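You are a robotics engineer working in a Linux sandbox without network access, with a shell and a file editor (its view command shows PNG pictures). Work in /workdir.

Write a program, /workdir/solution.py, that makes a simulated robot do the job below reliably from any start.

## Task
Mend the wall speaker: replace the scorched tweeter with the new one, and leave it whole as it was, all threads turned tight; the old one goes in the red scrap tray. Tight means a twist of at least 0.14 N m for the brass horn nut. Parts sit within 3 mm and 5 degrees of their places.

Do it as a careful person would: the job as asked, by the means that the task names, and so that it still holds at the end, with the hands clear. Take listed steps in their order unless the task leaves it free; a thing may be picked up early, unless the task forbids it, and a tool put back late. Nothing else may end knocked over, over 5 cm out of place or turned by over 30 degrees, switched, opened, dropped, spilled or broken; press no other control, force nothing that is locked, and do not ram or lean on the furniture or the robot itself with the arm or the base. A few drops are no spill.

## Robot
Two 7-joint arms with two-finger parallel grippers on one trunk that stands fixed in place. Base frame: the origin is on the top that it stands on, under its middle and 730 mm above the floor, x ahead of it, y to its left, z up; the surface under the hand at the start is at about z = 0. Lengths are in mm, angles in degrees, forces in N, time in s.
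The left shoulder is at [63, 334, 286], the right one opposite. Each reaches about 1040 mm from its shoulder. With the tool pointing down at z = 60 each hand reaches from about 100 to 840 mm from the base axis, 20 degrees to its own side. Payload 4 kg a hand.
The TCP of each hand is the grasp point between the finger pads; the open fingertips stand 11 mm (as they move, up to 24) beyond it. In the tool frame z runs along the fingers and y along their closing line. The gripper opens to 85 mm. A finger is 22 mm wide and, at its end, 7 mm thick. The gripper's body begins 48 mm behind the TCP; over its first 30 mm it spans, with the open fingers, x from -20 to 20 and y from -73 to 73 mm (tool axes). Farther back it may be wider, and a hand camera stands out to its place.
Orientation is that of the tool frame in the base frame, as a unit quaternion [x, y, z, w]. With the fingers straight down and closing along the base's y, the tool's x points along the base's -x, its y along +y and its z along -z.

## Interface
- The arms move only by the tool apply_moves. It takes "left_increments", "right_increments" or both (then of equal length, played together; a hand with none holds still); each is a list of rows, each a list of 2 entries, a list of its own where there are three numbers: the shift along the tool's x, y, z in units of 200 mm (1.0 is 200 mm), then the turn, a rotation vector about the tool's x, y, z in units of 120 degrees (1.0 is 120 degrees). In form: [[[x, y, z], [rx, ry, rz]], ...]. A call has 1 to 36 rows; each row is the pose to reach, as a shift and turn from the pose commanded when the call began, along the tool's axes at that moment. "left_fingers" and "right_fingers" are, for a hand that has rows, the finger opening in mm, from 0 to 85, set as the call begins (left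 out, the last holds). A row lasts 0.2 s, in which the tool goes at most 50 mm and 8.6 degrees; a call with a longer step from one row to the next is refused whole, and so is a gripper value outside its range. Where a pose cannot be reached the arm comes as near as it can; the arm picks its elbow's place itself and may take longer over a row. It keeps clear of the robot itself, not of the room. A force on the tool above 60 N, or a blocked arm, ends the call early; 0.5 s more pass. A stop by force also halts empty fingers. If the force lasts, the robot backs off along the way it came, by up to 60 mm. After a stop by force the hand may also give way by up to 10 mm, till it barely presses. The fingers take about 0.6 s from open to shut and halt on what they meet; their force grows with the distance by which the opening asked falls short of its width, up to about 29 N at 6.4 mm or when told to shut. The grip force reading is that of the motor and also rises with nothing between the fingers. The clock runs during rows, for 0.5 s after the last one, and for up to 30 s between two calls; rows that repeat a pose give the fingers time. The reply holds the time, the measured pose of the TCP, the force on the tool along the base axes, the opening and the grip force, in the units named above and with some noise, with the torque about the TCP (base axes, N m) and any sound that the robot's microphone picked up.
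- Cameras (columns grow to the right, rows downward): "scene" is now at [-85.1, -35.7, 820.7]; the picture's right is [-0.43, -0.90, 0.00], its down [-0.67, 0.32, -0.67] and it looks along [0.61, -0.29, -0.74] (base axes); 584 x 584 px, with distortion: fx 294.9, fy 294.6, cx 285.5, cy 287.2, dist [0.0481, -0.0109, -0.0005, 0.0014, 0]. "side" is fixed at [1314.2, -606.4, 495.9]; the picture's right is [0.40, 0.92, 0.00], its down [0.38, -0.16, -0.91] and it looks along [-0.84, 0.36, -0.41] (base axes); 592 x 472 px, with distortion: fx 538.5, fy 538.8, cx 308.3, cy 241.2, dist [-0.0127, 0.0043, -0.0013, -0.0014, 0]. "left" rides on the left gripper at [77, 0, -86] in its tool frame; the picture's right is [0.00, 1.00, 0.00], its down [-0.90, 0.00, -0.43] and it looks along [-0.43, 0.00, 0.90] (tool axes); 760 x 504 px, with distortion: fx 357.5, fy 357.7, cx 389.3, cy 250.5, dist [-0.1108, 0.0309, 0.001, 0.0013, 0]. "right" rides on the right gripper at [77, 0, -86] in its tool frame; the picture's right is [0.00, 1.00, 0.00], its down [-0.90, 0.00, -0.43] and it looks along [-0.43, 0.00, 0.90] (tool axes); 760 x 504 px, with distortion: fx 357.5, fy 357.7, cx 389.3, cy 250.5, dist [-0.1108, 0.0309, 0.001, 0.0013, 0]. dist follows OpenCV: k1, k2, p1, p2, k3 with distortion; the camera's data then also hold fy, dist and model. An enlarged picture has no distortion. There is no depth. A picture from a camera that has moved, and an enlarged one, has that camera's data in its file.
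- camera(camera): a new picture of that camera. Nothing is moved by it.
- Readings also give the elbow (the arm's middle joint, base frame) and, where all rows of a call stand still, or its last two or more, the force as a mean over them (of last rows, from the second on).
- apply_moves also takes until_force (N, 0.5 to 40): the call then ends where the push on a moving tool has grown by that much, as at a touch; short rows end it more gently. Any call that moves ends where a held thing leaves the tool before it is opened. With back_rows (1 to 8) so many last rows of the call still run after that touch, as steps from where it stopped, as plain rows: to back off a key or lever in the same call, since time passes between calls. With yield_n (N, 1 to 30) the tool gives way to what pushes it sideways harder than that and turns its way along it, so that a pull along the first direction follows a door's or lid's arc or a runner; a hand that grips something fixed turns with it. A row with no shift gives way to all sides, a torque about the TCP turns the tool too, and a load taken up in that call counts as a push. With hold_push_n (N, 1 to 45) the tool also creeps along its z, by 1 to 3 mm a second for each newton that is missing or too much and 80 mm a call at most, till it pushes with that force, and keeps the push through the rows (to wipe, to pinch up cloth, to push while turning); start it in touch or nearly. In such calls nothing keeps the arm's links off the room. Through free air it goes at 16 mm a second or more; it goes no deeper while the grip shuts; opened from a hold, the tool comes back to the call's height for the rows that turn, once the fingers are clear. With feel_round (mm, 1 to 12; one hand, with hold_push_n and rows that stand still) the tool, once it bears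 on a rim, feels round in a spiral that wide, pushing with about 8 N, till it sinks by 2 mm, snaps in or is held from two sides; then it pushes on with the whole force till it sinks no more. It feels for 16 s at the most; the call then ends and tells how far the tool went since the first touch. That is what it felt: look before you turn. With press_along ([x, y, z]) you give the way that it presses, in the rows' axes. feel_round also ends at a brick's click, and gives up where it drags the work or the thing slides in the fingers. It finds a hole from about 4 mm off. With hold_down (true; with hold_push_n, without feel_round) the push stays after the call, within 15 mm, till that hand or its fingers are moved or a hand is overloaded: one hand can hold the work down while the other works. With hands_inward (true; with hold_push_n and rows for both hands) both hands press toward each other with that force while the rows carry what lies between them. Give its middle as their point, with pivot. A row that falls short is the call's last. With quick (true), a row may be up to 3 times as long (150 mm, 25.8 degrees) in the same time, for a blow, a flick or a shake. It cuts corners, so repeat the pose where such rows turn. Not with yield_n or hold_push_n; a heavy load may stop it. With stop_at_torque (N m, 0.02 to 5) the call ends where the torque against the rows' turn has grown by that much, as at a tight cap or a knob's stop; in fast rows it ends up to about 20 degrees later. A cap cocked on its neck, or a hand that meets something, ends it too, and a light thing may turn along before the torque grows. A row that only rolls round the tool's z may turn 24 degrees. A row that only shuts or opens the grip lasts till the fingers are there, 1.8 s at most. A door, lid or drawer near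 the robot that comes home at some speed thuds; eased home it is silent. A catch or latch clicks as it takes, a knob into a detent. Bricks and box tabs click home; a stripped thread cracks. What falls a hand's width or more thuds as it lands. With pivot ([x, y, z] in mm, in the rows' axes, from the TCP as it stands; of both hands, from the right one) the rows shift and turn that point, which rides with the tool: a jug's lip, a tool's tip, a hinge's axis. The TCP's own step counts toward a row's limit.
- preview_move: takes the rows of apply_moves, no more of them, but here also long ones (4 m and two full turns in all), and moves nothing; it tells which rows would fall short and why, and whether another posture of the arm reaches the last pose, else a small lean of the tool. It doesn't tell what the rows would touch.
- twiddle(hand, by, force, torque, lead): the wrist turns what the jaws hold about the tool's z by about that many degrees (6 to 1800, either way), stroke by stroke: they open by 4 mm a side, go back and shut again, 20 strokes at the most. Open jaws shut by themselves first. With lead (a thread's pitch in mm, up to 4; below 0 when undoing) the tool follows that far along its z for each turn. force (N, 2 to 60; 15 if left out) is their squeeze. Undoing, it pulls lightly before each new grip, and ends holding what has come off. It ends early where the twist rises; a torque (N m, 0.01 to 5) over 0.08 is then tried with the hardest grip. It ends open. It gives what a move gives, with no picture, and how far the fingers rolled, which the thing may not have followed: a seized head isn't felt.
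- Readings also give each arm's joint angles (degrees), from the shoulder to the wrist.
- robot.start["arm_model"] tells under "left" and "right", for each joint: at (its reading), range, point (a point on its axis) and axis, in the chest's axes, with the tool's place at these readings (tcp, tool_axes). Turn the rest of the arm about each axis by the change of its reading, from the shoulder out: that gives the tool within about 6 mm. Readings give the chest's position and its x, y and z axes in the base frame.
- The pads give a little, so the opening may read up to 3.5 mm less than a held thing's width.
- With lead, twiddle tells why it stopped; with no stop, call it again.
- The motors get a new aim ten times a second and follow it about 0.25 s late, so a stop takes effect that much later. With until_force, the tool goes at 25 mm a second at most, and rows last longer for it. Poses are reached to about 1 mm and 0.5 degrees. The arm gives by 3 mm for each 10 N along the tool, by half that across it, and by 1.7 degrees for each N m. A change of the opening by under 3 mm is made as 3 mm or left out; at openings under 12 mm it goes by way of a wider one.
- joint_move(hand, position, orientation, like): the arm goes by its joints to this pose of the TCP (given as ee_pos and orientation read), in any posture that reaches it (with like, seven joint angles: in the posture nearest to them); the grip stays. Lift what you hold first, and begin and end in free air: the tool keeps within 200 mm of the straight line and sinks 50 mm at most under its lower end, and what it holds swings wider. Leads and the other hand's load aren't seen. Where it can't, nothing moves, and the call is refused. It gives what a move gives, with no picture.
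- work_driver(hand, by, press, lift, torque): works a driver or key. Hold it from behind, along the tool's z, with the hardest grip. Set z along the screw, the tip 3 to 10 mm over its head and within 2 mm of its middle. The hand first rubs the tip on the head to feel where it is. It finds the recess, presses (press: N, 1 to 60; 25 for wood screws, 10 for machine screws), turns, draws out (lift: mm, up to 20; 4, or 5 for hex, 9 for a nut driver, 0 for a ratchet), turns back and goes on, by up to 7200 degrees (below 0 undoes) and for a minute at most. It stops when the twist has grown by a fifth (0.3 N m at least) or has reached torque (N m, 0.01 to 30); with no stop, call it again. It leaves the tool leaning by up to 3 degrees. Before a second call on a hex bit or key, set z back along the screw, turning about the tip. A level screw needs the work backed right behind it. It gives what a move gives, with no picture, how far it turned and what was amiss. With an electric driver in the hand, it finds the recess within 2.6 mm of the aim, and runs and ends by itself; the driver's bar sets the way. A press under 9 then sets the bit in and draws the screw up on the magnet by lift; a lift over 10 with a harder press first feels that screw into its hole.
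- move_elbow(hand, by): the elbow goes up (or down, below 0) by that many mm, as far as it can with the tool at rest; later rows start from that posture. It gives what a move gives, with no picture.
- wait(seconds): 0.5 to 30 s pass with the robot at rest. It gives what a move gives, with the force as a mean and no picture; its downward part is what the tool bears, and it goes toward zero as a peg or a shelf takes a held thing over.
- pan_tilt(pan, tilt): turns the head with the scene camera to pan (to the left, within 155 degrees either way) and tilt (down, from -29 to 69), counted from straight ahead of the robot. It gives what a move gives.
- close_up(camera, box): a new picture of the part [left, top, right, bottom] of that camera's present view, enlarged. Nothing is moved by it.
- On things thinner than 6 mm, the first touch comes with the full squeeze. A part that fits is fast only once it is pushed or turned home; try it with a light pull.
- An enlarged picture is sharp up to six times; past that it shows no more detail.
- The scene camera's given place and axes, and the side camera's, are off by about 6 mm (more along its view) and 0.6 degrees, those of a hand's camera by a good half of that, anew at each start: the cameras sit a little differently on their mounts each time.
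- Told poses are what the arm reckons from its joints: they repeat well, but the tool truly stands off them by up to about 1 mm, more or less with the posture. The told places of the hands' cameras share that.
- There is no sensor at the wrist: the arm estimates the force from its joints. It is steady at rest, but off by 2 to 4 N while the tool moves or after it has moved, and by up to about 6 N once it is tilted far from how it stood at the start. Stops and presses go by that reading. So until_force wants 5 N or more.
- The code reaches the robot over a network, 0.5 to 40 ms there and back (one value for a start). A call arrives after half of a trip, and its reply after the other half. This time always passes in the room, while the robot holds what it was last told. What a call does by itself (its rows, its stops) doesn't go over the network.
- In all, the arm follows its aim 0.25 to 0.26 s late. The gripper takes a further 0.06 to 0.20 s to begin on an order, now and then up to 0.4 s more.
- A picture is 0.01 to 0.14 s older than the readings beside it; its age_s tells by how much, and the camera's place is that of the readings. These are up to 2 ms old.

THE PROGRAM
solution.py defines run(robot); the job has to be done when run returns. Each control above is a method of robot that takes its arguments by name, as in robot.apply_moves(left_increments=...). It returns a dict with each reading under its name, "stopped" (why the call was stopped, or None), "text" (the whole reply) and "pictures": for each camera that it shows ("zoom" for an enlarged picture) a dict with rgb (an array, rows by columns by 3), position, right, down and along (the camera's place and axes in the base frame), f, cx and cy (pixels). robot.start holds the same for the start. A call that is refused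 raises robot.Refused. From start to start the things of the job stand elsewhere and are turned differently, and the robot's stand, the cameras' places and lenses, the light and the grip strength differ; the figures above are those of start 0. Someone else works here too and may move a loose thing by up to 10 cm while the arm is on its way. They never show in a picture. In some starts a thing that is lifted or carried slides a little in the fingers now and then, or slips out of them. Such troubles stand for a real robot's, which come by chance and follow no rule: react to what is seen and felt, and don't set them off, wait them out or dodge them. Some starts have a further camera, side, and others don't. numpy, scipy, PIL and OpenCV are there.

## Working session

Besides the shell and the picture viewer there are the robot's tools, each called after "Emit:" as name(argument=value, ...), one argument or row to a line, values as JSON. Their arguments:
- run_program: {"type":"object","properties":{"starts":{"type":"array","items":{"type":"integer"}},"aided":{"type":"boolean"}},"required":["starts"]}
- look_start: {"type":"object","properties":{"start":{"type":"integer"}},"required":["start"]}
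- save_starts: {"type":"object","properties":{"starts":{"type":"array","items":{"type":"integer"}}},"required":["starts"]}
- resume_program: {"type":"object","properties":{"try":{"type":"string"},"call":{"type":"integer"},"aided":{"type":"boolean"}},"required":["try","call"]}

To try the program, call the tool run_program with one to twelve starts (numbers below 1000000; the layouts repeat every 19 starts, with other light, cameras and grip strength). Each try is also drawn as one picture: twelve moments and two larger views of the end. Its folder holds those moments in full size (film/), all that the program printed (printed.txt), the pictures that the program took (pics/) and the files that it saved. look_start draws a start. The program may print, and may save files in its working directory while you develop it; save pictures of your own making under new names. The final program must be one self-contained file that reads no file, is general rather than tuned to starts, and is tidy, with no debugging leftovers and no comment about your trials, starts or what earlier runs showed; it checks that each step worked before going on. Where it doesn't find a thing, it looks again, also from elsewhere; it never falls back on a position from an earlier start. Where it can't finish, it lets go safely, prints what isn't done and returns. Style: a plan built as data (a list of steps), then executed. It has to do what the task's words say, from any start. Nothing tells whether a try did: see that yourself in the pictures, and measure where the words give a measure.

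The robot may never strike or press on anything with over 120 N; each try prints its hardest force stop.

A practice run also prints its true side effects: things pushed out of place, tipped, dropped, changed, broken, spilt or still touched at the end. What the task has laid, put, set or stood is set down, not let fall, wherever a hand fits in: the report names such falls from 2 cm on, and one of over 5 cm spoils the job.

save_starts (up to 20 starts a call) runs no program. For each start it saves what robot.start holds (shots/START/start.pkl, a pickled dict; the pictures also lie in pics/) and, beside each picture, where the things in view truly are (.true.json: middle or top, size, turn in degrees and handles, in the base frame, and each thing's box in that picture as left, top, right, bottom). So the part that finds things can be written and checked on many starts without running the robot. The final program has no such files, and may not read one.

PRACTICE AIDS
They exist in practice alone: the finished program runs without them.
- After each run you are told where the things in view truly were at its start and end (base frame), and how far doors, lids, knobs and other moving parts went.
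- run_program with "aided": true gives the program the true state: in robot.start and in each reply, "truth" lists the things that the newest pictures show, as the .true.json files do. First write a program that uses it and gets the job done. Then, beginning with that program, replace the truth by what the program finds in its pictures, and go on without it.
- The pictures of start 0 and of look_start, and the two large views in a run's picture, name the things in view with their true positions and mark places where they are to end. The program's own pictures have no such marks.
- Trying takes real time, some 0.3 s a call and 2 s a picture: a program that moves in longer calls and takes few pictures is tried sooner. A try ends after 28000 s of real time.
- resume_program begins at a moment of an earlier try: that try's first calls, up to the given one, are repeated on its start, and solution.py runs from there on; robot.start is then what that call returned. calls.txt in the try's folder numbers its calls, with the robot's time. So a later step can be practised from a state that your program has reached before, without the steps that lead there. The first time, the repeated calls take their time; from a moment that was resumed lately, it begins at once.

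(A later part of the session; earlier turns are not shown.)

```bash
cd /workdir && cat src/c_arm.py && cat dev/debug.py && cat dev/lg.sh
```

```text
# ------------------------------------------------------------------------------------------ arm

class Arm:
    """One arm: its moves, its readings and its camera."""

    def __init__(self, robot, hand):
        self.robot, self.hand, self.reply = robot, hand, robot.start
        model = robot.start["arm_model"][hand]
        joints = np.array([*model["point"], model["tcp"]])
        self.shoulder = np.array(robot.start["chest position"]) + (*joints[0, :2], joints[1, 2])
        self.links = norm(np.diff(joints[1::2], axis=0), axis=1)
        self.reach = self.links[:2].sum() - 22
        self.senses = np.resize([np.sign(model["axis"][0][2]), 1], 7)
        self.bias = np.zeros(3)
        self.aim = self.pose
        self.load = 0
        self.mount, self.balance = NOMINAL_MOUNT, None
        self.whole_view = None

    def read(self, what):
        return self.reply[f"{self.hand}_{what}"]

    @property
    def pose(self):
        axes = Rotation.from_quat(self.read("orientation")).as_matrix()
        return frame(np.array(self.read("ee_pos")) + self.bias, axes)

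    @property
    def opening(self):
        return round(self.read("opening"))

    def bearing(self, point):
        return heading(point - self.shoulder)

    def wrist(self, tool):
        return carried(tool, (0, 0, -self.links[2])) - self.shoulder

    def reaches(self, tool):
        return 300 < norm(self.wrist(tool)) < self.reach and (abs(self.posture(tool)[4:]) < (120, 110, 165)).all()

    def lifted(self, tool, level):
        """A pose raised to this level at least, and drawn in if that takes it out of reach."""
        high = shift(z=max(0, level - tool[2, 3])) @ tool
        wrist = self.wrist(high)
        return shift(*min(0, self.reach - norm(wrist)) * unit(wrist * (1, 1, 0))) @ high

    def sway(self, tool):
        """How far the tool leans to the side of the arm."""
        return 90 - angle_between(tool[:3, 2], np.cross(UP, unit(self.wrist(tool) * (1, 1, 0))))

    def posture(self, tool):
        """Joint angles for this pose with the elbow straight up."""
        upper, lower, _ = self.links
        wrist = self.wrist(tool)
        span = min(norm(wrist), upper + lower - 1)
        lift = math.acos((upper ** 2 + span ** 2 - lower ** 2) / (2 * upper * span))
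        shoulder = 90 - math.degrees(math.asin(wrist[2] / norm(wrist)) + lift)
        elbow = math.degrees(math.acos((span ** 2 - upper ** 2 - lower ** 2) / (2 * upper * lower)))
        hand = (spin(z=heading(wrist)) @ spin(y=shoulder + elbow)).T @ tool
        return self.senses * (heading(wrist), shoulder, 0, elbow,
                              -heading(hand[:3, 2]), angle_between(hand[:3, 2], UP), heading(hand[2]))

    def call(self, control, goal=None, **arguments):
        """Run a control of the robot, keep track of the commanded pose, and notice a lost load."""
        self.reply = getattr(self.robot, control)(**arguments)
        short = goal is None or self.reply["stopped"] or norm((goal - self.pose)[:3, 3]) > 4
        self.aim = self.pose if short else goal
        if self.load and (self.read("opening") < self.load - 6 or "left the tool" in (self.reply["stopped"] or "")):
            raise Trouble("the part has slipped from the fingers")
        return self.reply["stopped"]

    def move(self, goal, stride=30, rest=0, opening=None, **options):
        """Go straight to a pose, `stride` in a row. Returns why it stopped short, if it did."""
        start, step = self.aim, inv(self.aim) @ goal
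        count = max(1, math.ceil(norm(step[:3, 3]) / stride), math.ceil(norm(turn_of(step)) / 7))
        if opening is not None:
            options[f"{self.hand}_fingers"] = float(min(opening, 85))
        return self.follow([between(start, goal, min(k / count, 1))
                            for k in range(1, count + rest + 1)], **options)

    def follow(self, path, **options):
        for first in range(0, len(path), 36):
            leg = path[first:first + 36]
            steps = [inv(self.aim) @ row for row in leg]
            options[f"{self.hand}_increments"] = [
                [(row[:3, 3] / 200).tolist(), (turn_of(row) / 120).tolist()] for row in steps]
            if self.call("apply_moves", leg[-1], **options):
                return self.reply["stopped"]
        return None

    def go(self, goal, **options):
        """A move through free air, which has to arrive."""
        stopped = self.move(goal, **options)
        if stopped or norm(self.pose[:3, 3] - goal[:3, 3]) > 6:
            self.aim = self.pose
            raise Trouble(f"the hand did not arrive: {stopped or 'out of reach'}")

    def swing(self, goal):
        """Go to a pose by the joints, into the posture with the elbow up; if there is no direct
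        way, then by an upright pose half way."""
        def by_joints(tool):
            self.call("joint_move", tool, hand=self.hand, position=(tool[:3, 3] - self.bias).tolist(),
                      orientation=Rotation.from_matrix(tool[:3, :3]).as_quat().tolist(),
                      like=self.posture(tool).tolist())

        try:
            by_joints(goal)
        except self.robot.Refused:
            middle = between(self.aim, goal, 0.5)[:3, 3]
            by_joints(self.lifted(aimed(middle, self.bearing(middle)), 0))
            by_joints(goal)

    def centre(self, goal):
        """Go to a pose, and take out what is left of the error, most of all sideways."""
        self.go(goal, stride=10, rest=2)
        for _ in range(3):
            error = (goal - self.pose)[:3, 3]
            if norm(error * (1, 1, 0.5)) < 0.7:
                break
            self.go(shift(*(error - 0.3 * unit(error))) @ self.aim, rest=2)
        self.aim[:3, 3] = goal[:3, 3]

    def feel_to(self, goal, force=5):
        """Go slowly until the hand touches. Tells whether it did; a stop counts as a touch only
        if the hand gets no farther when it tries again."""
        reached = None
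        while self.move(goal, stride=2.5, until_force=force):
            left = norm(goal[:3, 3] - self.pose[:3, 3])
            if reached is not None and left > reached - 1.2:
                return True
            reached = left
        return False

    def press(self, depth):
        """Aim this far below what the hand rests on, and come back: some 1.5 N for each mm."""
        self.follow([shift(z=-depth * share) @ self.aim for share in (0.3, 0.6, 0.8, 1, 1, 1, 0.5, 0, 0)])
        return self.reply["text"]

    def fingers(self, opening):
        self.load = 0
        self.move(self.aim, opening=opening, rest=1)

    def twiddle(self, by, lead, **options):
        return self.call("twiddle", hand=self.hand, by=by, lead=lead, force=20, **options)

    def look(self, at=None):
        """A picture of the hand camera, enlarged about some points if they are small in it."""
        picture = None
        if at is not None:
            pixels = self.whole_view.pixels(carried(self.whole_view.tool @ inv(self.pose), at))
            size = np.array(self.whole_view.rgb.shape[1::-1])
            share = max(0.3, ((np.ptp(pixels, axis=0) + 70) / size).max())
            if share < 0.7:
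                corner = np.clip(pixels.min(0) + np.ptp(pixels, axis=0) / 2 - share * size / 2,
                                 0, size - share * size)
                box = [int(side) for side in (*corner, *(corner + share * size))]
                picture = self.robot.close_up(camera=self.hand, box=box)["pictures"]["zoom"]
        whole = picture is None
        if whole:
            picture = self.robot.camera(camera=self.hand)["pictures"][self.hand]
        shot = Shot(picture, self.mount, self.balance, self.opening)
        if whole:
            self.whole_view = shot
        self.bias += 0.3 * (shot.tool - self.pose)[:3, 3]
        return shot




# ======== development wrapper
import time, pickle, traceback
np.set_printoptions(suppress=True,precision=2,linewidth=200)
_log=open('log.txt','w'); _st={'pic':0,'call':0,'job':None,'fits':[]}
def _w(*a): print(*a,file=_log,flush=True)
def _S(T):
    j=_st['job']; B=j.speaker.pose if j and j.speaker.pose is not None else np.eye(4)
    B=B.copy(); B[2,3]=0; P=inv(B)@T
    return '[%.1f %.1f %.1f y%.1f t%.1f %.1f]'%(*P[:3,3],heading(P[:3,0]),*np.degrees(np.arcsin(P[2,:2].clip(-1,1))))
_call=Arm.call
def _callw(self,control,goal=None,**k):
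    try: return _call(self,control,goal,**k)
    except self.robot.Refused as e: _w('  REFUSED',control,e); _st['call']-=1; raise
    finally:
        _st['call']+=1; r=self.reply
        if control=='twiddle' and not _st.get('tw'): _st['tw']=1; _w(list(r))
        ex={a:b for a,b in k.items() if 'incr' not in a and a not in('hand','position','orientation','like')}
        extra=' '.join(l for l in r['text'].split('\n') if not l.startswith(('left','right','chest','head','time','stopped','picture')))
        _w(f"  c{_st['call']} t{r['time']:.0f}",control[:5],self.hand[0],_S(self.pose),'o%.1f'%self.read('opening'),'F',self.read('contact_force'),'q3 %d q5 %d q7 %d'%tuple(self.read('joint angles')[2::2]),ex or '',('STOP '+r['stopped'][:90]) if r['stopped'] else '',extra)
Arm.call=_callw
_look=Arm.look
def _lookw(self,at=None):
    s=_look(self,at); _st['pic']+=1; _st['call']+=1; s.n=_st['pic']; _w(f"  c{_st['call']} PIC {s.n} zoom {s.zoom:.1f}"); return s
Arm.look=_lookw
_fit=fit
def _name(shape):
    return next((n for n,p in PARTS.items() if p.shape is shape),'speaker' if shape is SPEAKER else 'tray' if shape is TRAY else '?')
def fit(shots,body,others,freedom,*a,**k):
    f=_fit(shots,body,others,freedom,*a,**k); d=inv(body.pose)@f.pose
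    _w('      fit',_name(body.shape),'p%d'%getattr(shots[0],'n',0),_S(f.pose),'d',d[:3,3],turn_of(d),'sup %.2f'%f.support,f.seen,'free',''.join('1' if x else '0' for x in freedom))
    _st['fits'].append(dict(pic=getattr(shots[0],'n',0),name=_name(body.shape),guess=body.pose,pose=f.pose,freedom=freedom,axes=k.get('axes',a[1] if len(a)>1 else np.eye(4)),mount=shots[0].mount,balance=shots[0].balance,opening=_st['job'].arm.read('opening'),others=[(_name(o.shape),o.pose) for o in others if _name(o.shape)!='?'],support=f.support))
    return f
def _wrap(n):
    f=getattr(Job,n)
    def g(self,*a,**k):
        _st['job']=self; _w('>',n,*[x for x in a if isinstance(x,str)])
        t0=time.process_time()
        if n=='search': _save(self,_st['i'],'srch')
        try: r=f(self,*a,**k)
        except Exception as e: _w('! ',n,repr(e)); raise
        if n in('check_grip','close_on'): _w('     grip',self.grip[:3,3],'lean %.1f'%self.lean(),'seen',self.grip_as_seen[:3,3])
        if n=='best_grasp': _w('      pinch',[p is r.pinch for p in self.parts[a[0]].shape.pinches].index(True),_S(self.parts[a[0]].pose@r.hold),r.opening,'cpu %.1f'%(time.process_time()-t0))
        if n=='search': b=self.parts[a[0]]; _w('      found',_S(frame(b.middle,b.pose[:3,:3])),'tilt %.0f low %.1f'%(angle_between(b.pose[:3,2],UP),b.points[:,2].min()),'cpu %.1f'%(time.process_time()-t0))
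        if n=='free_spot': _w('     ',_S(r),'tool',_S(r@inv(self.grip)),'cpu %.1f'%(time.process_time()-t0))
        if n=='survey': _w('     mount',(self.arm.mount-NOMINAL_MOUNT)[:3,3],'balance',self.arm.balance,'speaker',self.speaker.pose[:3,3],'bias',self.arm.bias)
        return r
    g.__name__=n; setattr(Job,n,g); return f,g
_m=dict(_wrap(n) for n in ('clear_the_way','survey','lay_aside','stand_up','scrap','fit_part','screw_on','withdraw','recover','approach','close_on','check_grip','best_grasp','free_spot','put','insert','let_go','check_seated','search'))
def _save(job,i,tag='state'):
    d=dict(last={n:b.last for n,b in job.parts.items()},pinch=[p is job.pinch for p in job.parts[job.held].shape.pinches].index(True) if job.held else 0,i=i,call=_st['call'],pic=_st['pic'],speaker=job.speaker.pose,tray=job.tray.pose,parts={n:b.pose for n,b in job.parts.items()},mat=None if job.mat is None else {**job.mat.__dict__,'clutter':[(b.shape.solids[0].half,b.pose) for b in job.mat.clutter]},
      rest={k:v for k,v in job.__dict__.items() if k not in('arm','idle_arm','pinch','speaker','tray','parts','mat')},
      arm={k:v for k,v in job.arm.__dict__.items() if k not in('robot','whole_view','reply')},view=job.arm.whole_view and {k:v for k,v in job.arm.whole_view.__dict__.items() if k!='hand'},reply={k:v for k,v in job.arm.reply.items() if k!='pictures'})
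    pickle.dump(d,open(tag+'_%02d_c%d.pkl'%(i,_st['call']),'wb'))
def _restore(self,robot,middle):
    d=pickle.load(open(RESUME,'rb')); self.__dict__.update(d['rest']); _st.update(call=d['call'],pic=d['pic'],job=self)
    self.arm=Arm.__new__(Arm); self.arm.__dict__.update(d['arm']); self.arm.robot=robot; self.arm.senses=np.ones(7); self.arm.reach=self.arm.links[:2].sum()-22; self.arm.reply=d['reply']
    self.pinch=None; self.arm.whole_view=Shot.__new__(Shot); self.arm.whole_view.__dict__.update(d['view'])
    self.speaker,self.tray=Body(SPEAKER,d['speaker']),Body(TRAY,d['tray']); self.parts={n:Body(PARTS[n].shape,p) for n,p in d['parts'].items()}
    for n,p in d.get('last',{}).items(): self.parts[n].last=p
    if self.held: sh=self.parts[self.held].shape; self.pinch=sh.pinches[d.get('pinch',0)]
    self.mat=Mat.__new__(Mat); self.mat.middle=d['speaker'][:3,3]; self.mat.__dict__.update(d['mat']); self.mat.clutter=[Body(Shape([block(VAGUE,h[0],h[1],(-1,0),NO_EDGES)]),p) for h,p in self.mat.clutter]
    for b in self.mat.clutter:
        h=b.shape.half; away=heading((b.pose-self.speaker.pose)[:3,3])-90; yaw=away+wrapped(heading(b.pose[:3,0])+90*(h[1]>h[0])-away,180)
        b.shape=Shape([block(VAGUE,h[:2].max(),h[:2].min(),(-1,0),NO_EDGES)]); b.pose=pose(b.pose[:3,3],(0,0,yaw))
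_rec=Job.recover
def _recw(job,*a):
    if job.mat: _save(job,_st['i'],'rec')
    return _rec(job,*a)
Job.recover=_recw
def _step(i,f):
    def g(job,*a):
        _st['i']=i
        if _st.pop('rec',0): _rec(job,*a)
        if i>1: _save(job,i)
        _w('=== step',i,'call',_st['call']); return f(job,*a)
    g.__name__=f.__name__; return g
PLAN[:]=[(_step(i,_m.get(s[0],s[0])),*s[1:]) for i,s in enumerate(PLAN)]
_follow=Arm.follow
def _followw(self,path,**k):
    j=_st['job']
    if DROP and j and j.held and self.load and 'until_force' not in k and len(path)>3 and len(path)!=9 and _st.get('drops',0)<MAXDROP and _st['i'] in DROPSTEPS and _st.get('dropped')!=_st['i']:
        if 'rng' not in _st: _st['rng']=np.random.default_rng(int(self.robot.start['pictures']['scene']['rgb'].sum())+SEED)
        if _st['rng'].random()<DROP*min(len(path),16):
            n=int(_st['rng'].integers(1,len(path)-1)); _follow(self,path[:n],**k); self.load=0; _st['drops']=_st.get('drops',0)+1; _st['dropped']=_st['i']
            _w('## PRACTICE DROP',j.held,_S(self.pose@j.grip)); print('practice drop',j.held,_S(self.pose@j.grip))
            _follow(self,path[n:n+2],right_fingers=self.opening+8.); self.fingers(0)
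            raise Trouble('practice drop')
    return _follow(self,path,**k)
Arm.follow=_followw
DROP=0; MAXDROP=3; SEED=0; DROPSTEPS=range(20)
RESUME=None
STEPS=None
#OPTIONS
if RESUME:
    find_mat=lambda robot:0; _st['rec']='/rec_' in RESUME
    Job.__init__=_restore; PLAN[:]=PLAN[pickle.load(open(RESUME,'rb'))['i']:]
if STEPS: PLAN[:]=PLAN[:STEPS]
_run=run
def run(robot):
    t=time.time()
    try: _run(robot)
    except BaseException: print(traceback.format_exc()[-1500:])
    pickle.dump(_st['fits'],open('fits.pkl','wb')); print('real s',int(time.time()-t))
#!/bin/sh
# lg.sh run [fits]
f=/workdir/runs/$1/log.txt
if [ -n "$2" ]; then cat $f; else grep -v '      fit' $f; fi | sed -e 's/stopped in row/row/; s/(right hand): the force on the tool changed.*/touch/; s/apply r //; s/right_fingers/fing/; s/until_force/uf/' | cut -c1-170
```

```bash
cd /workdir && cp -r src src_050 && sh dev/build.sh "DROP=0.010; SEED=7; MAXDROP=2; DROPSTEPS=range(2,14)" && cat src/b_vision.py
```

```text
# --------------------------------------------------------------------------------------- vision

NOMINAL_MOUNT = shift(77, 0, -86.2) @ spin(y=-25.5) @ spin(z=90)
# Brightness, green against purple and red against blue; shadows change the first most.
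OPPONENT = np.array([[0.12, 0.12, 0.12], [-0.5, 1, -0.5], [0.6, 0, -0.6]], np.float32)

# How freely a fit may shift and turn a body along and about its axes x, y and z.
ON_MAT = (30, 30, 0, 0, 0, 15)
IN_FINGERS = (10, 1, 10, 0, 12, 1.5)
ANY_WAY = (10, 10, 10, 10, 10, 10)
FIXED = (0,) * 6

Match = namedtuple("Match", "keep target normal found telling")
Fit = namedtuple("Fit", "pose support seen mount")


class Shot:
    """A picture of the hand camera, with the tool's pose and the camera's place on the tool.
    Without a colour balance, the palest part of the picture is taken to be white."""

    def __init__(self, picture, mount, balance, opening):
        self.balance = balance_for(palest(picture["rgb"])) if balance is None else balance
        self.rgb = (picture["rgb"] * self.balance).astype(np.float32)
        self.focal = np.array([picture["f"], picture.get("fy", picture["f"])])
        self.centre = np.array([picture["cx"], picture["cy"]]) - 0.5
        self.lens = np.array(picture.get("dist", np.zeros(5)), float)
        self.zoom = max(1.0, self.focal[0] / 500)
        self.tones = cv2.GaussianBlur(self.rgb, (0, 0), 0.8 * self.zoom) @ OPPONENT.T
        axes = np.column_stack([picture[k] for k in ("right", "down", "along")])
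        self.tool = frame(picture["position"], axes) @ inv(NOMINAL_MOUNT)
        self.mount = mount
        self.hand = Body(hand_shape(opening), self.tool)

    @property
    def eye(self):
        return (self.tool @ self.mount)[:3, 3]

    def pixels(self, points, mount=None):
        local = carried(inv(self.tool @ (self.mount if mount is None else mount)), points)
        x, y = np.clip(local[:, :2] / np.maximum(local[:, 2:], 1e-3), -2, 2).T
        k1, k2, p1, p2, _ = self.lens
        rr = x * x + y * y
        radial = 1 + k1 * rr + k2 * rr * rr
        bent = np.column_stack([x * radial + 2 * p1 * x * y + p2 * (rr + 2 * x * x),
                                y * radial + 2 * p2 * x * y + p1 * (rr + 2 * y * y)])
        return bent * self.focal + self.centre

    def shows(self, pixels):
        return ((pixels > 5) & (pixels < np.array(self.rgb.shape[1::-1]) - 6)).all(1)

    def shows_whole(self, body):
        hidden = cast(self.eye, body.points, [self.hand])[0] < np.inf
        return self.shows(self.pixels(body.points)).mean() > 0.95 and hidden.mean() < 0.25

    def likeness(self, colours, grid):
        """For each colour, how well it fits what is seen at a grid of points: 1 where no colour
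        of the palette fits better."""
        where = self.pixels(grid.reshape(-1, 3)).reshape(*grid.shape[:2], 2).astype(np.float32)
        seen = hue(cv2.remap(cv2.GaussianBlur(self.rgb, (0, 0), 1), where, None, cv2.INTER_LINEAR))
        shown = self.shows(where.reshape(-1, 2)).reshape(grid.shape[:2])
        misfit = {colour: ((seen - hue(colour)) ** 2).sum(2) for colour in PALETTE}
        least = np.min(list(misfit.values()), axis=0)
        return [shown * np.exp((least - misfit[colour]) / 0.025) for colour in colours]


def palest(rgb):
    """The palest pixels of a picture that are not overexposed."""
    pixels = rgb[rgb.max(2) < 250]
    return pixels[pixels.min(1) >= np.percentile(pixels.min(1), 88)]


def balance_for(whites):
    white = np.median(whites, axis=0) + 1
    return np.clip(white.mean() / white, 0.8, 1.25)


def hue(rgb):
    """A colour in terms that change little with the light."""
    red, green, blue = np.moveaxis(np.log(np.asarray(rgb, np.float32) + 12), -1, 0)
    return np.stack([red - green, 0.6 * (blue - green), 0.18 * green], axis=-1)


def level_grid(middle, reach, cell, z):
    steps = np.arange(-round(reach / cell), round(reach / cell) + 1) * cell
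    x, y = np.meshgrid(middle[0] + steps, middle[1] + steps)
    return np.dstack([x, y, np.full_like(x, z, dtype=float)])


def find_edges(shot, body, others, reach):
    """Look across each edge of the body that should show, up to `reach` pixels to either side,
    for the change of colour that belongs there. Either face of a crease may be the brighter."""
    edges = body.shape.edges
    sight = unit(edges[:, :3] - carried(inv(body.pose), shot.eye))
    keep = abs((sight * edges[:, 6:]).sum(1)) <= math.sin(np.pi / WALL_LINES) * norm(sight[:, :2], axis=1)
    points, along = carried(body.pose, edges[keep, :3]), edges[keep, 3:6] @ body.pose[:3, :3].T
    distance = norm(points - shot.eye, axis=1)
    aside = unit(np.cross(along, points - shot.eye))
    aside *= (1.3 * shot.zoom * distance / shot.focal[0])[:, None]
    depth, colour, light = (np.split(result, 3) for result in cast(
        shot.eye, np.vstack([points, points + aside, points - aside]), [*others, body, shot.hand]))
    change = colour[1] * light[1][:, None] - colour[2] * light[2][:, None]
    change = np.nan_to_num(change) @ OPPONENT.T
    crease = (colour[1] == colour[2]).all(1)
    pixels = shot.pixels(points)
    shown = (depth[0] > distance - 1.5) & shot.shows(pixels)
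    shown &= norm(change, axis=1) > np.where(crease, 4, 12)
    keep[np.flatnonzero(keep)] = shown
    points, pixels, change, crease = points[shown], pixels[shown], change[shown], crease[shown]
    if not shown.any():
        return Match(keep, pixels, pixels, crease, crease)
    normal = unit(shot.pixels(points + 0.1 * along[shown]) - pixels) @ ((0, 1), (-1, 0))
    normal *= np.sign(((shot.pixels(points + aside[shown]) - pixels) * normal).sum(1))[:, None]

    steps = np.arange(-2 * reach - 4, 2 * reach + 5) * shot.zoom / 2
    lines = (pixels[:, None] + normal[:, None] * steps[:, None]).astype(np.float32)
    profile = cv2.remap(shot.tones, lines, None, cv2.INTER_CUBIC, borderMode=cv2.BORDER_REPLICATE)
    slope, steps = profile[:, 4:] - profile[:, :-4], steps[3:-3]
    strength = np.einsum("nkc,nc->nk", slope, unit(change))
    strength[crease] = abs(strength[crease])
    likeness = np.clip(strength / (norm(slope, axis=2) + 1e-6), 0, 1)
    before, middle, after = strength[:, :-2], strength[:, 1:-1], strength[:, 2:]
    merit = np.where((middle >= before) & (middle > after), np.sqrt(np.maximum(middle, 0)), 0)
    merit *= likeness[:, 1:-1] ** 2 * np.exp(-0.5 * (steps / (reach * shot.zoom)) ** 2)
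    best = np.arange(len(pixels)), merit.argmax(1)
    a, b, c = before[best], middle[best], after[best]
    offset = steps[best[1]] + shot.zoom / 4 * (a - c) / np.minimum(a - 2 * b + c, -1e-6)
    found = (merit[best] > 0) & (b > np.maximum(2.5, 0.06 * norm(change, axis=1)))
    return Match(keep, pixels + normal * offset[:, None], normal, found, ~crease)


def fit(shots, body, others, freedom, reaches=(12, 8, 5, 3, 2), axes=np.eye(4), mount_freedom=FIXED):
    """Move a body (and, given the freedom, the camera's mount) till its edges lie on those in
    the pictures. `support` is the share of them that do so in the end, `seen` their number."""
    pivot = frame(carried(body.pose, (0, 0, body.shape.face)), axes[:3, :3])
    spindle = np.zeros(3) if body.shape.period else body.pose[:3, 2] @ axes[:3, :3]
    scale = np.array([*freedom, *mount_freedom], float)
    free = scale > 0
    mount = shots[0].mount

    def poses(values):
        change = np.zeros(12)
        change[free] = values * scale[free]
        change[3:6] -= (change[3:6] @ spindle) * spindle
        return (pivot @ pose(change[:3], change[3:6]) @ inv(pivot) @ body.pose,
                mount @ pose(change[6:9], change[9:]))

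    def misses(values):
        place, camera = poses(values)
        return np.concatenate([
            ((shot.pixels(carried(place, body.shape.edges[match.keep, :3]), camera) - match.target)
             * match.normal).sum(1)[match.found] / shot.zoom
            for shot, match in zip(shots, matches)])

    values = np.zeros(free.sum())
    for reach in reaches:
        place, camera = poses(values)
        for shot in shots:
            shot.mount = camera
        matches = [find_edges(shot, Body(body.shape, place), others, reach) for shot in shots]
        values = least_squares(lambda v: np.r_[misses(v), v], values, loss="cauchy",
                               f_scale=max(0.5, reach / 5), max_nfev=12).x
    place, camera = poses(values)
    telling = np.concatenate([match.telling[match.found] for match in matches])
    leeway = 1.3 + body.shape.rough * shots[0].focal[0] / shots[0].zoom / norm(place[:3, 3] - shots[0].eye)
    seen = int((abs(misses(values)[telling]) < leeway).sum())
    return Fit(place, seen / max(1, sum(match.telling.sum() for match in matches)), seen, camera)


def edge_offsets(shot, body, others):
    """How far from where it should each edge of a held body shows, of those edges that a slide
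    along the fingers would move in the picture."""
    match = find_edges(shot, body, others, 3)
    points = carried(body.pose, body.shape.edges[match.keep, :3])
    off, slide = (((pixels - shot.pixels(points)) * match.normal).sum(1) / shot.zoom
                  for pixels in (match.target, shot.pixels(points + shot.tool[:3, 2])))
    offsets = np.full(len(match.keep), np.nan)
    offsets[match.keep] = np.where(match.found & (abs(slide) > 0.7), off * np.sign(slide), np.nan)
    return offsets


def sure(found, shape):
    return found.support > 0.55 and found.seen > shape.telltale


def best_of(fits):
    return max(fits, key=lambda found: found.seen * found.support, default=None)


def candidates(shot, shape, level, others, count=6):
    """The poses, standing at this level, at which the picture looks most like the shape: its
    colours inside its outline, and its rim's colour not outside."""
    cell = float(np.clip(shape.radius / 20, 1.5, 4))
    below = shot.eye[2] - level - shape.face
    grid = level_grid(shot.eye, min(1.6 * below, 600), cell, level + shape.face)
    colours = list({solid.colour for solid in shape.solids} & set(PALETTE))
    coarse = grid[::3, ::3].reshape(-1, 3)
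    hidden = cast(shot.eye, coarse, [*others, shot.hand])[0] < norm(coarse - shot.eye, axis=1) + 2
    hidden = hidden.reshape(grid[::3, ::3].shape[:2]).repeat(3, 0).repeat(3, 1)[:len(grid), :len(grid)]
    views = [view * ~hidden for view in shot.likeness(colours, grid)]
    patch = level_grid((0, 0), shape.radius + 4 * cell, cell, shape.face)
    best, best_yaw = np.zeros(grid.shape[:2]), np.zeros(grid.shape[:2])
    for yaw in range(0, shape.period or 1, 6):
        depth, seen, _ = cast(np.array([0, 0, 1e5]), patch.reshape(-1, 3), [Body(shape, spin(z=yaw))])
        inside = np.isfinite(depth).reshape(patch.shape[:2])
        areas = [(seen == colour).all(1).reshape(inside.shape) for colour in colours]
        rim = inside & ~ndimage.binary_erosion(inside)
        around = ndimage.binary_dilation(inside, iterations=3) & ~inside
        score = sum(cv2.filter2D(view, -1, area / np.sum(areas) - around * area[rim].mean() / around.sum(),
                                 borderType=cv2.BORDER_CONSTANT) for view, area in zip(views, areas))
        best_yaw[score > best] = yaw
        best = np.maximum(best, score)
    peaks = np.argwhere((best > 0.2) & (best == ndimage.maximum_filter(best, 9)))
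    peaks = sorted(map(tuple, peaks), key=lambda peak: -best[peak])[:count]
    return [pose((*grid[peak][:2], level), (0, 0, best_yaw[peak])) for peak in peaks]


def oddness(shot, shape, others):
    """A function of points: how much more the picture looks like the shape there than like what
    is known to be there, from -1 to 1; nought where it cannot tell."""
    step = 2
    columns, rows = (np.arange(0, size, step) for size in shot.rgb.shape[1::-1])
    slopes = (np.dstack(np.meshgrid(columns, rows)) - shot.centre) / shot.focal
    rays = cv2.undistortPoints(slopes.reshape(-1, 1, 2), np.eye(3), shot.lens).reshape(slopes.shape)
    grid = carried(shot.tool @ shot.mount, np.pad(rays, ((0, 0), (0, 0), (0, 1)), constant_values=1))
    depth, known, _ = cast(shot.eye, grid.reshape(-1, 3), [*others, shot.hand])
    depth, known = depth.reshape(grid.shape[:2]), known.reshape(grid.shape)
    likeness = dict(zip(PALETTE, shot.likeness(PALETTE, grid)))
    likeness[GREY] = np.maximum(likeness[GREY], likeness[DARK])
    likeness[BRASS] = np.maximum(likeness[BRASS], likeness[YELLOW] / 2)
    own = np.max([likeness[colour] for colour in shape.colours], axis=0)
    usual = np.sum([likeness[colour] * (known == colour).all(2) for colour in PALETTE], axis=0)
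    usual = np.maximum(usual, likeness[WOOD] * np.isinf(depth))
    chart = own - usual + 0.4 * (1 - own) * (1 - usual)
    chart = np.where(np.isnan(known[..., 0]), 0.3 * (2 * own - 1), chart)
    chart = cv2.GaussianBlur(cv2.dilate(chart.astype(np.float32), np.ones((2, 2))), (0, 0), 0.7)

    def read(points):
        pixels = shot.pixels(points)
        shown = shot.shows(pixels)
        cell = tuple((pixels[:, ::-1] * shown[:, None] / step + 0.75).astype(int).T)
        return chart[cell] * (shown & (norm(points - shot.eye, axis=1) < depth[cell] + 3))

    return read


def settle(shape, charts, space):
    """The poses at which the shape best fills what is odd in the charts. Each begins at one of
    these points, in one of the shape's rests or turned any way, and takes ever smaller steps."""
    random = np.random.default_rng(0)
    points = random.permutation(shape.points)[:100] - shape.middle

    def score(places, turns):
        corners = (points @ turns.transpose(0, 2, 1) + places[:, None]).reshape(-1, 3)
        marks = np.mean([read(corners) for read in charts], axis=0) - (corners[:, 2] < MAT_LEVEL - 2)
        return marks.reshape(len(places), -1).mean(1)

    resting = [(spin(z=yaw) @ rest)[:3, :3] for rest in shape.rests for yaw in range(0, 360, 30)]
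    count, tries = len(resting) + 32, 120
    turns = Rotation.from_quat(random.normal(size=(count * tries, 4))).as_matrix()
    turns[:len(resting) * tries] = np.repeat(resting, tries, 0)
    places = random.choice(space, len(turns))
    places -= 0.7 * np.einsum("nij,nj->ni", turns, random.choice(points, len(turns)))
    freedom = np.where(np.arange(count)[:, None, None] < len(resting), UP / 2, 1)
    for spread in np.geomspace(0.25, 0.025, 11):
        scores = score(places, turns).reshape(count, -1)
        best = scores.shape[1] * np.arange(count) + scores.argmax(1)
        poses = [frame(places[k], turns[k]) @ shift(*-shape.middle) for k in best]
        moves = random.normal(size=(2, count, 20, 3)) * np.linspace(0, spread, 20)[:, None]
        places = places[best].repeat(20, 0) + moves[0].reshape(-1, 3) * shape.radius
        turns = Rotation.from_rotvec((moves[1] * freedom).reshape(-1, 3)).as_matrix() @ turns[best].repeat(20, 0)
    scores, found = scores.max(1), []
    for k in np.argsort(-scores):
        known = any(Body(shape, poses[k]).is_at(other, 6, 18) for other in found)
        if scores[k] > max(0.15, scores.max() - 0.35) and not known:
            found.append(poses[k])
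    return found[:30]


def sightings(shots, charts, shape, others, ground):
    """For one odd thing after another over these points, fits of the shape to it, turned any way."""
    space = np.vstack([ground + z * UP for z in range(5, 150, 6)])
    space = space[np.min([read(space) for read in charts], axis=0) > 0.45]
    height = np.min([space[:, 2] - MAT_LEVEL] + [body.distance(space) for body in others], axis=0)
    space = space[height < 2 * shape.half.min()]
    for _ in range(4):
        guesses = settle(shape, charts, space) if len(space) else []
        if not guesses:
            return
        yield [fit(shots, Body(shape, guess), others, ANY_WAY) for guess in guesses]
        space = space[Body(shape, guesses[0]).distance(space) > 12]


def green_area(shots, grid):
    """The points of a grid at which the pictures show large patches of the mat's colour."""
    green = np.any([shot.likeness([GREEN], grid)[0] > 0.9 for shot in shots], axis=0)
    patches, _ = ndimage.label(ndimage.binary_opening(green, iterations=2))
    sizes = np.bincount(patches.ravel())[1:]
    return np.isin(patches, 1 + np.flatnonzero(sizes > max(150, 0.15 * sizes.max(initial=0))))


def find_mat(robot):
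    """The middle of the mat as the head sees it, turning if it has to; None if it sees none."""
    grid = level_grid((300, 0), 900, 8, MAT_LEVEL)
    picture = robot.start["pictures"]["scene"]
    for pan in (None, -35, 35, 0):
        if pan is not None:
            robot.pan_tilt(pan=pan, tilt=45)
            picture = robot.camera(camera="scene")["pictures"]["scene"]
        green = green_area([Shot(picture, NOMINAL_MOUNT, None, 85)], grid)
        if green.any():
            return grid[green].mean(0)
    return None


class Mat:
    """The mat's outline, and what stands on it besides the known bodies."""

    CELL, REACH = 4.0, 640

    def __init__(self, shots, middle, bodies):
        grid = level_grid(middle, self.REACH, self.CELL, MAT_LEVEL)
        self.middle, self.points = middle, grid.reshape(-1, 3)
        green = green_area(shots, grid)
        if not green.any():
            raise Trouble("no mat is in sight")
        corners = cv2.convexHull(np.argwhere(green)[:, ::-1].astype(np.int32))
        whole = cv2.fillConvexPoly(np.zeros(green.shape, np.uint8), corners, 1) > 0
        known = np.min([body.distance(self.points) for body in bodies], axis=0) < 25
        strange = ndimage.binary_opening(whole & ~green & ~known.reshape(green.shape), iterations=6)
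        self.to_border, self.to_strange = self.depth_in(whole), self.depth_in(~strange)
        self.clutter = []
        for rim in cv2.findContours(strange.astype(np.uint8), cv2.RETR_EXTERNAL, cv2.CHAIN_APPROX_NONE)[0]:
            at, size, yaw = cv2.minAreaRect(grid[rim[:, 0, 1], rim[:, 0, 0], :2].astype(np.float32))
            away = heading(at - middle[:2]) - 90
            yaw = away + wrapped(yaw + 90 * (size[1] > size[0]) - away, 180)
            patch = Shape([block(VAGUE, max(size) / 2, min(size) / 2, (-1, 0), NO_EDGES)])
            self.clutter.append(Body(patch, pose((*at, MAT_LEVEL), (0, 0, yaw))))

    def depth_in(self, area):
        return self.CELL * (ndimage.distance_transform_edt(area) - ndimage.distance_transform_edt(~area))

    def read(self, chart, points):
        cells = (points[:, :2] - self.points[0, :2]) / self.CELL
        return ndimage.map_coordinates(chart, cells.T[::-1], order=1, mode="nearest")

    def inside(self, points):
        """How far each point lies inside the mat's border."""
        return self.read(self.to_border, points)

    def open_ground(self, around, reach):
        """Points about a place that lie on or near the mat, neither in nor behind a strange thing."""
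        points = level_grid(around, reach, self.CELL, 0).reshape(-1, 3)
        way = [self.read(self.to_strange, self.middle + share * (points - self.middle))
               for share in np.linspace(0.2, 1, 9)]
        return points[(self.inside(points) > -150) & (np.min(way, axis=0) > -15)]

    def distance(self, points):
        """From each point to the strange things, taken to lean back steeply from a low foot."""
        nearest = np.full(len(points), np.inf)
        for patch in self.clutter:
            local = carried(inv(patch.pose), points)
            beside = (abs(local) - patch.shape.half)[:, :2].max(1)
            above = (local[:, 2] - 35 - 1.5 * np.maximum(local[:, 1] + patch.shape.half[1], 0)) / 1.8
            nearest = np.minimum(nearest, np.maximum(beside, above))
        return np.maximum(nearest, self.read(self.to_strange, points))
```

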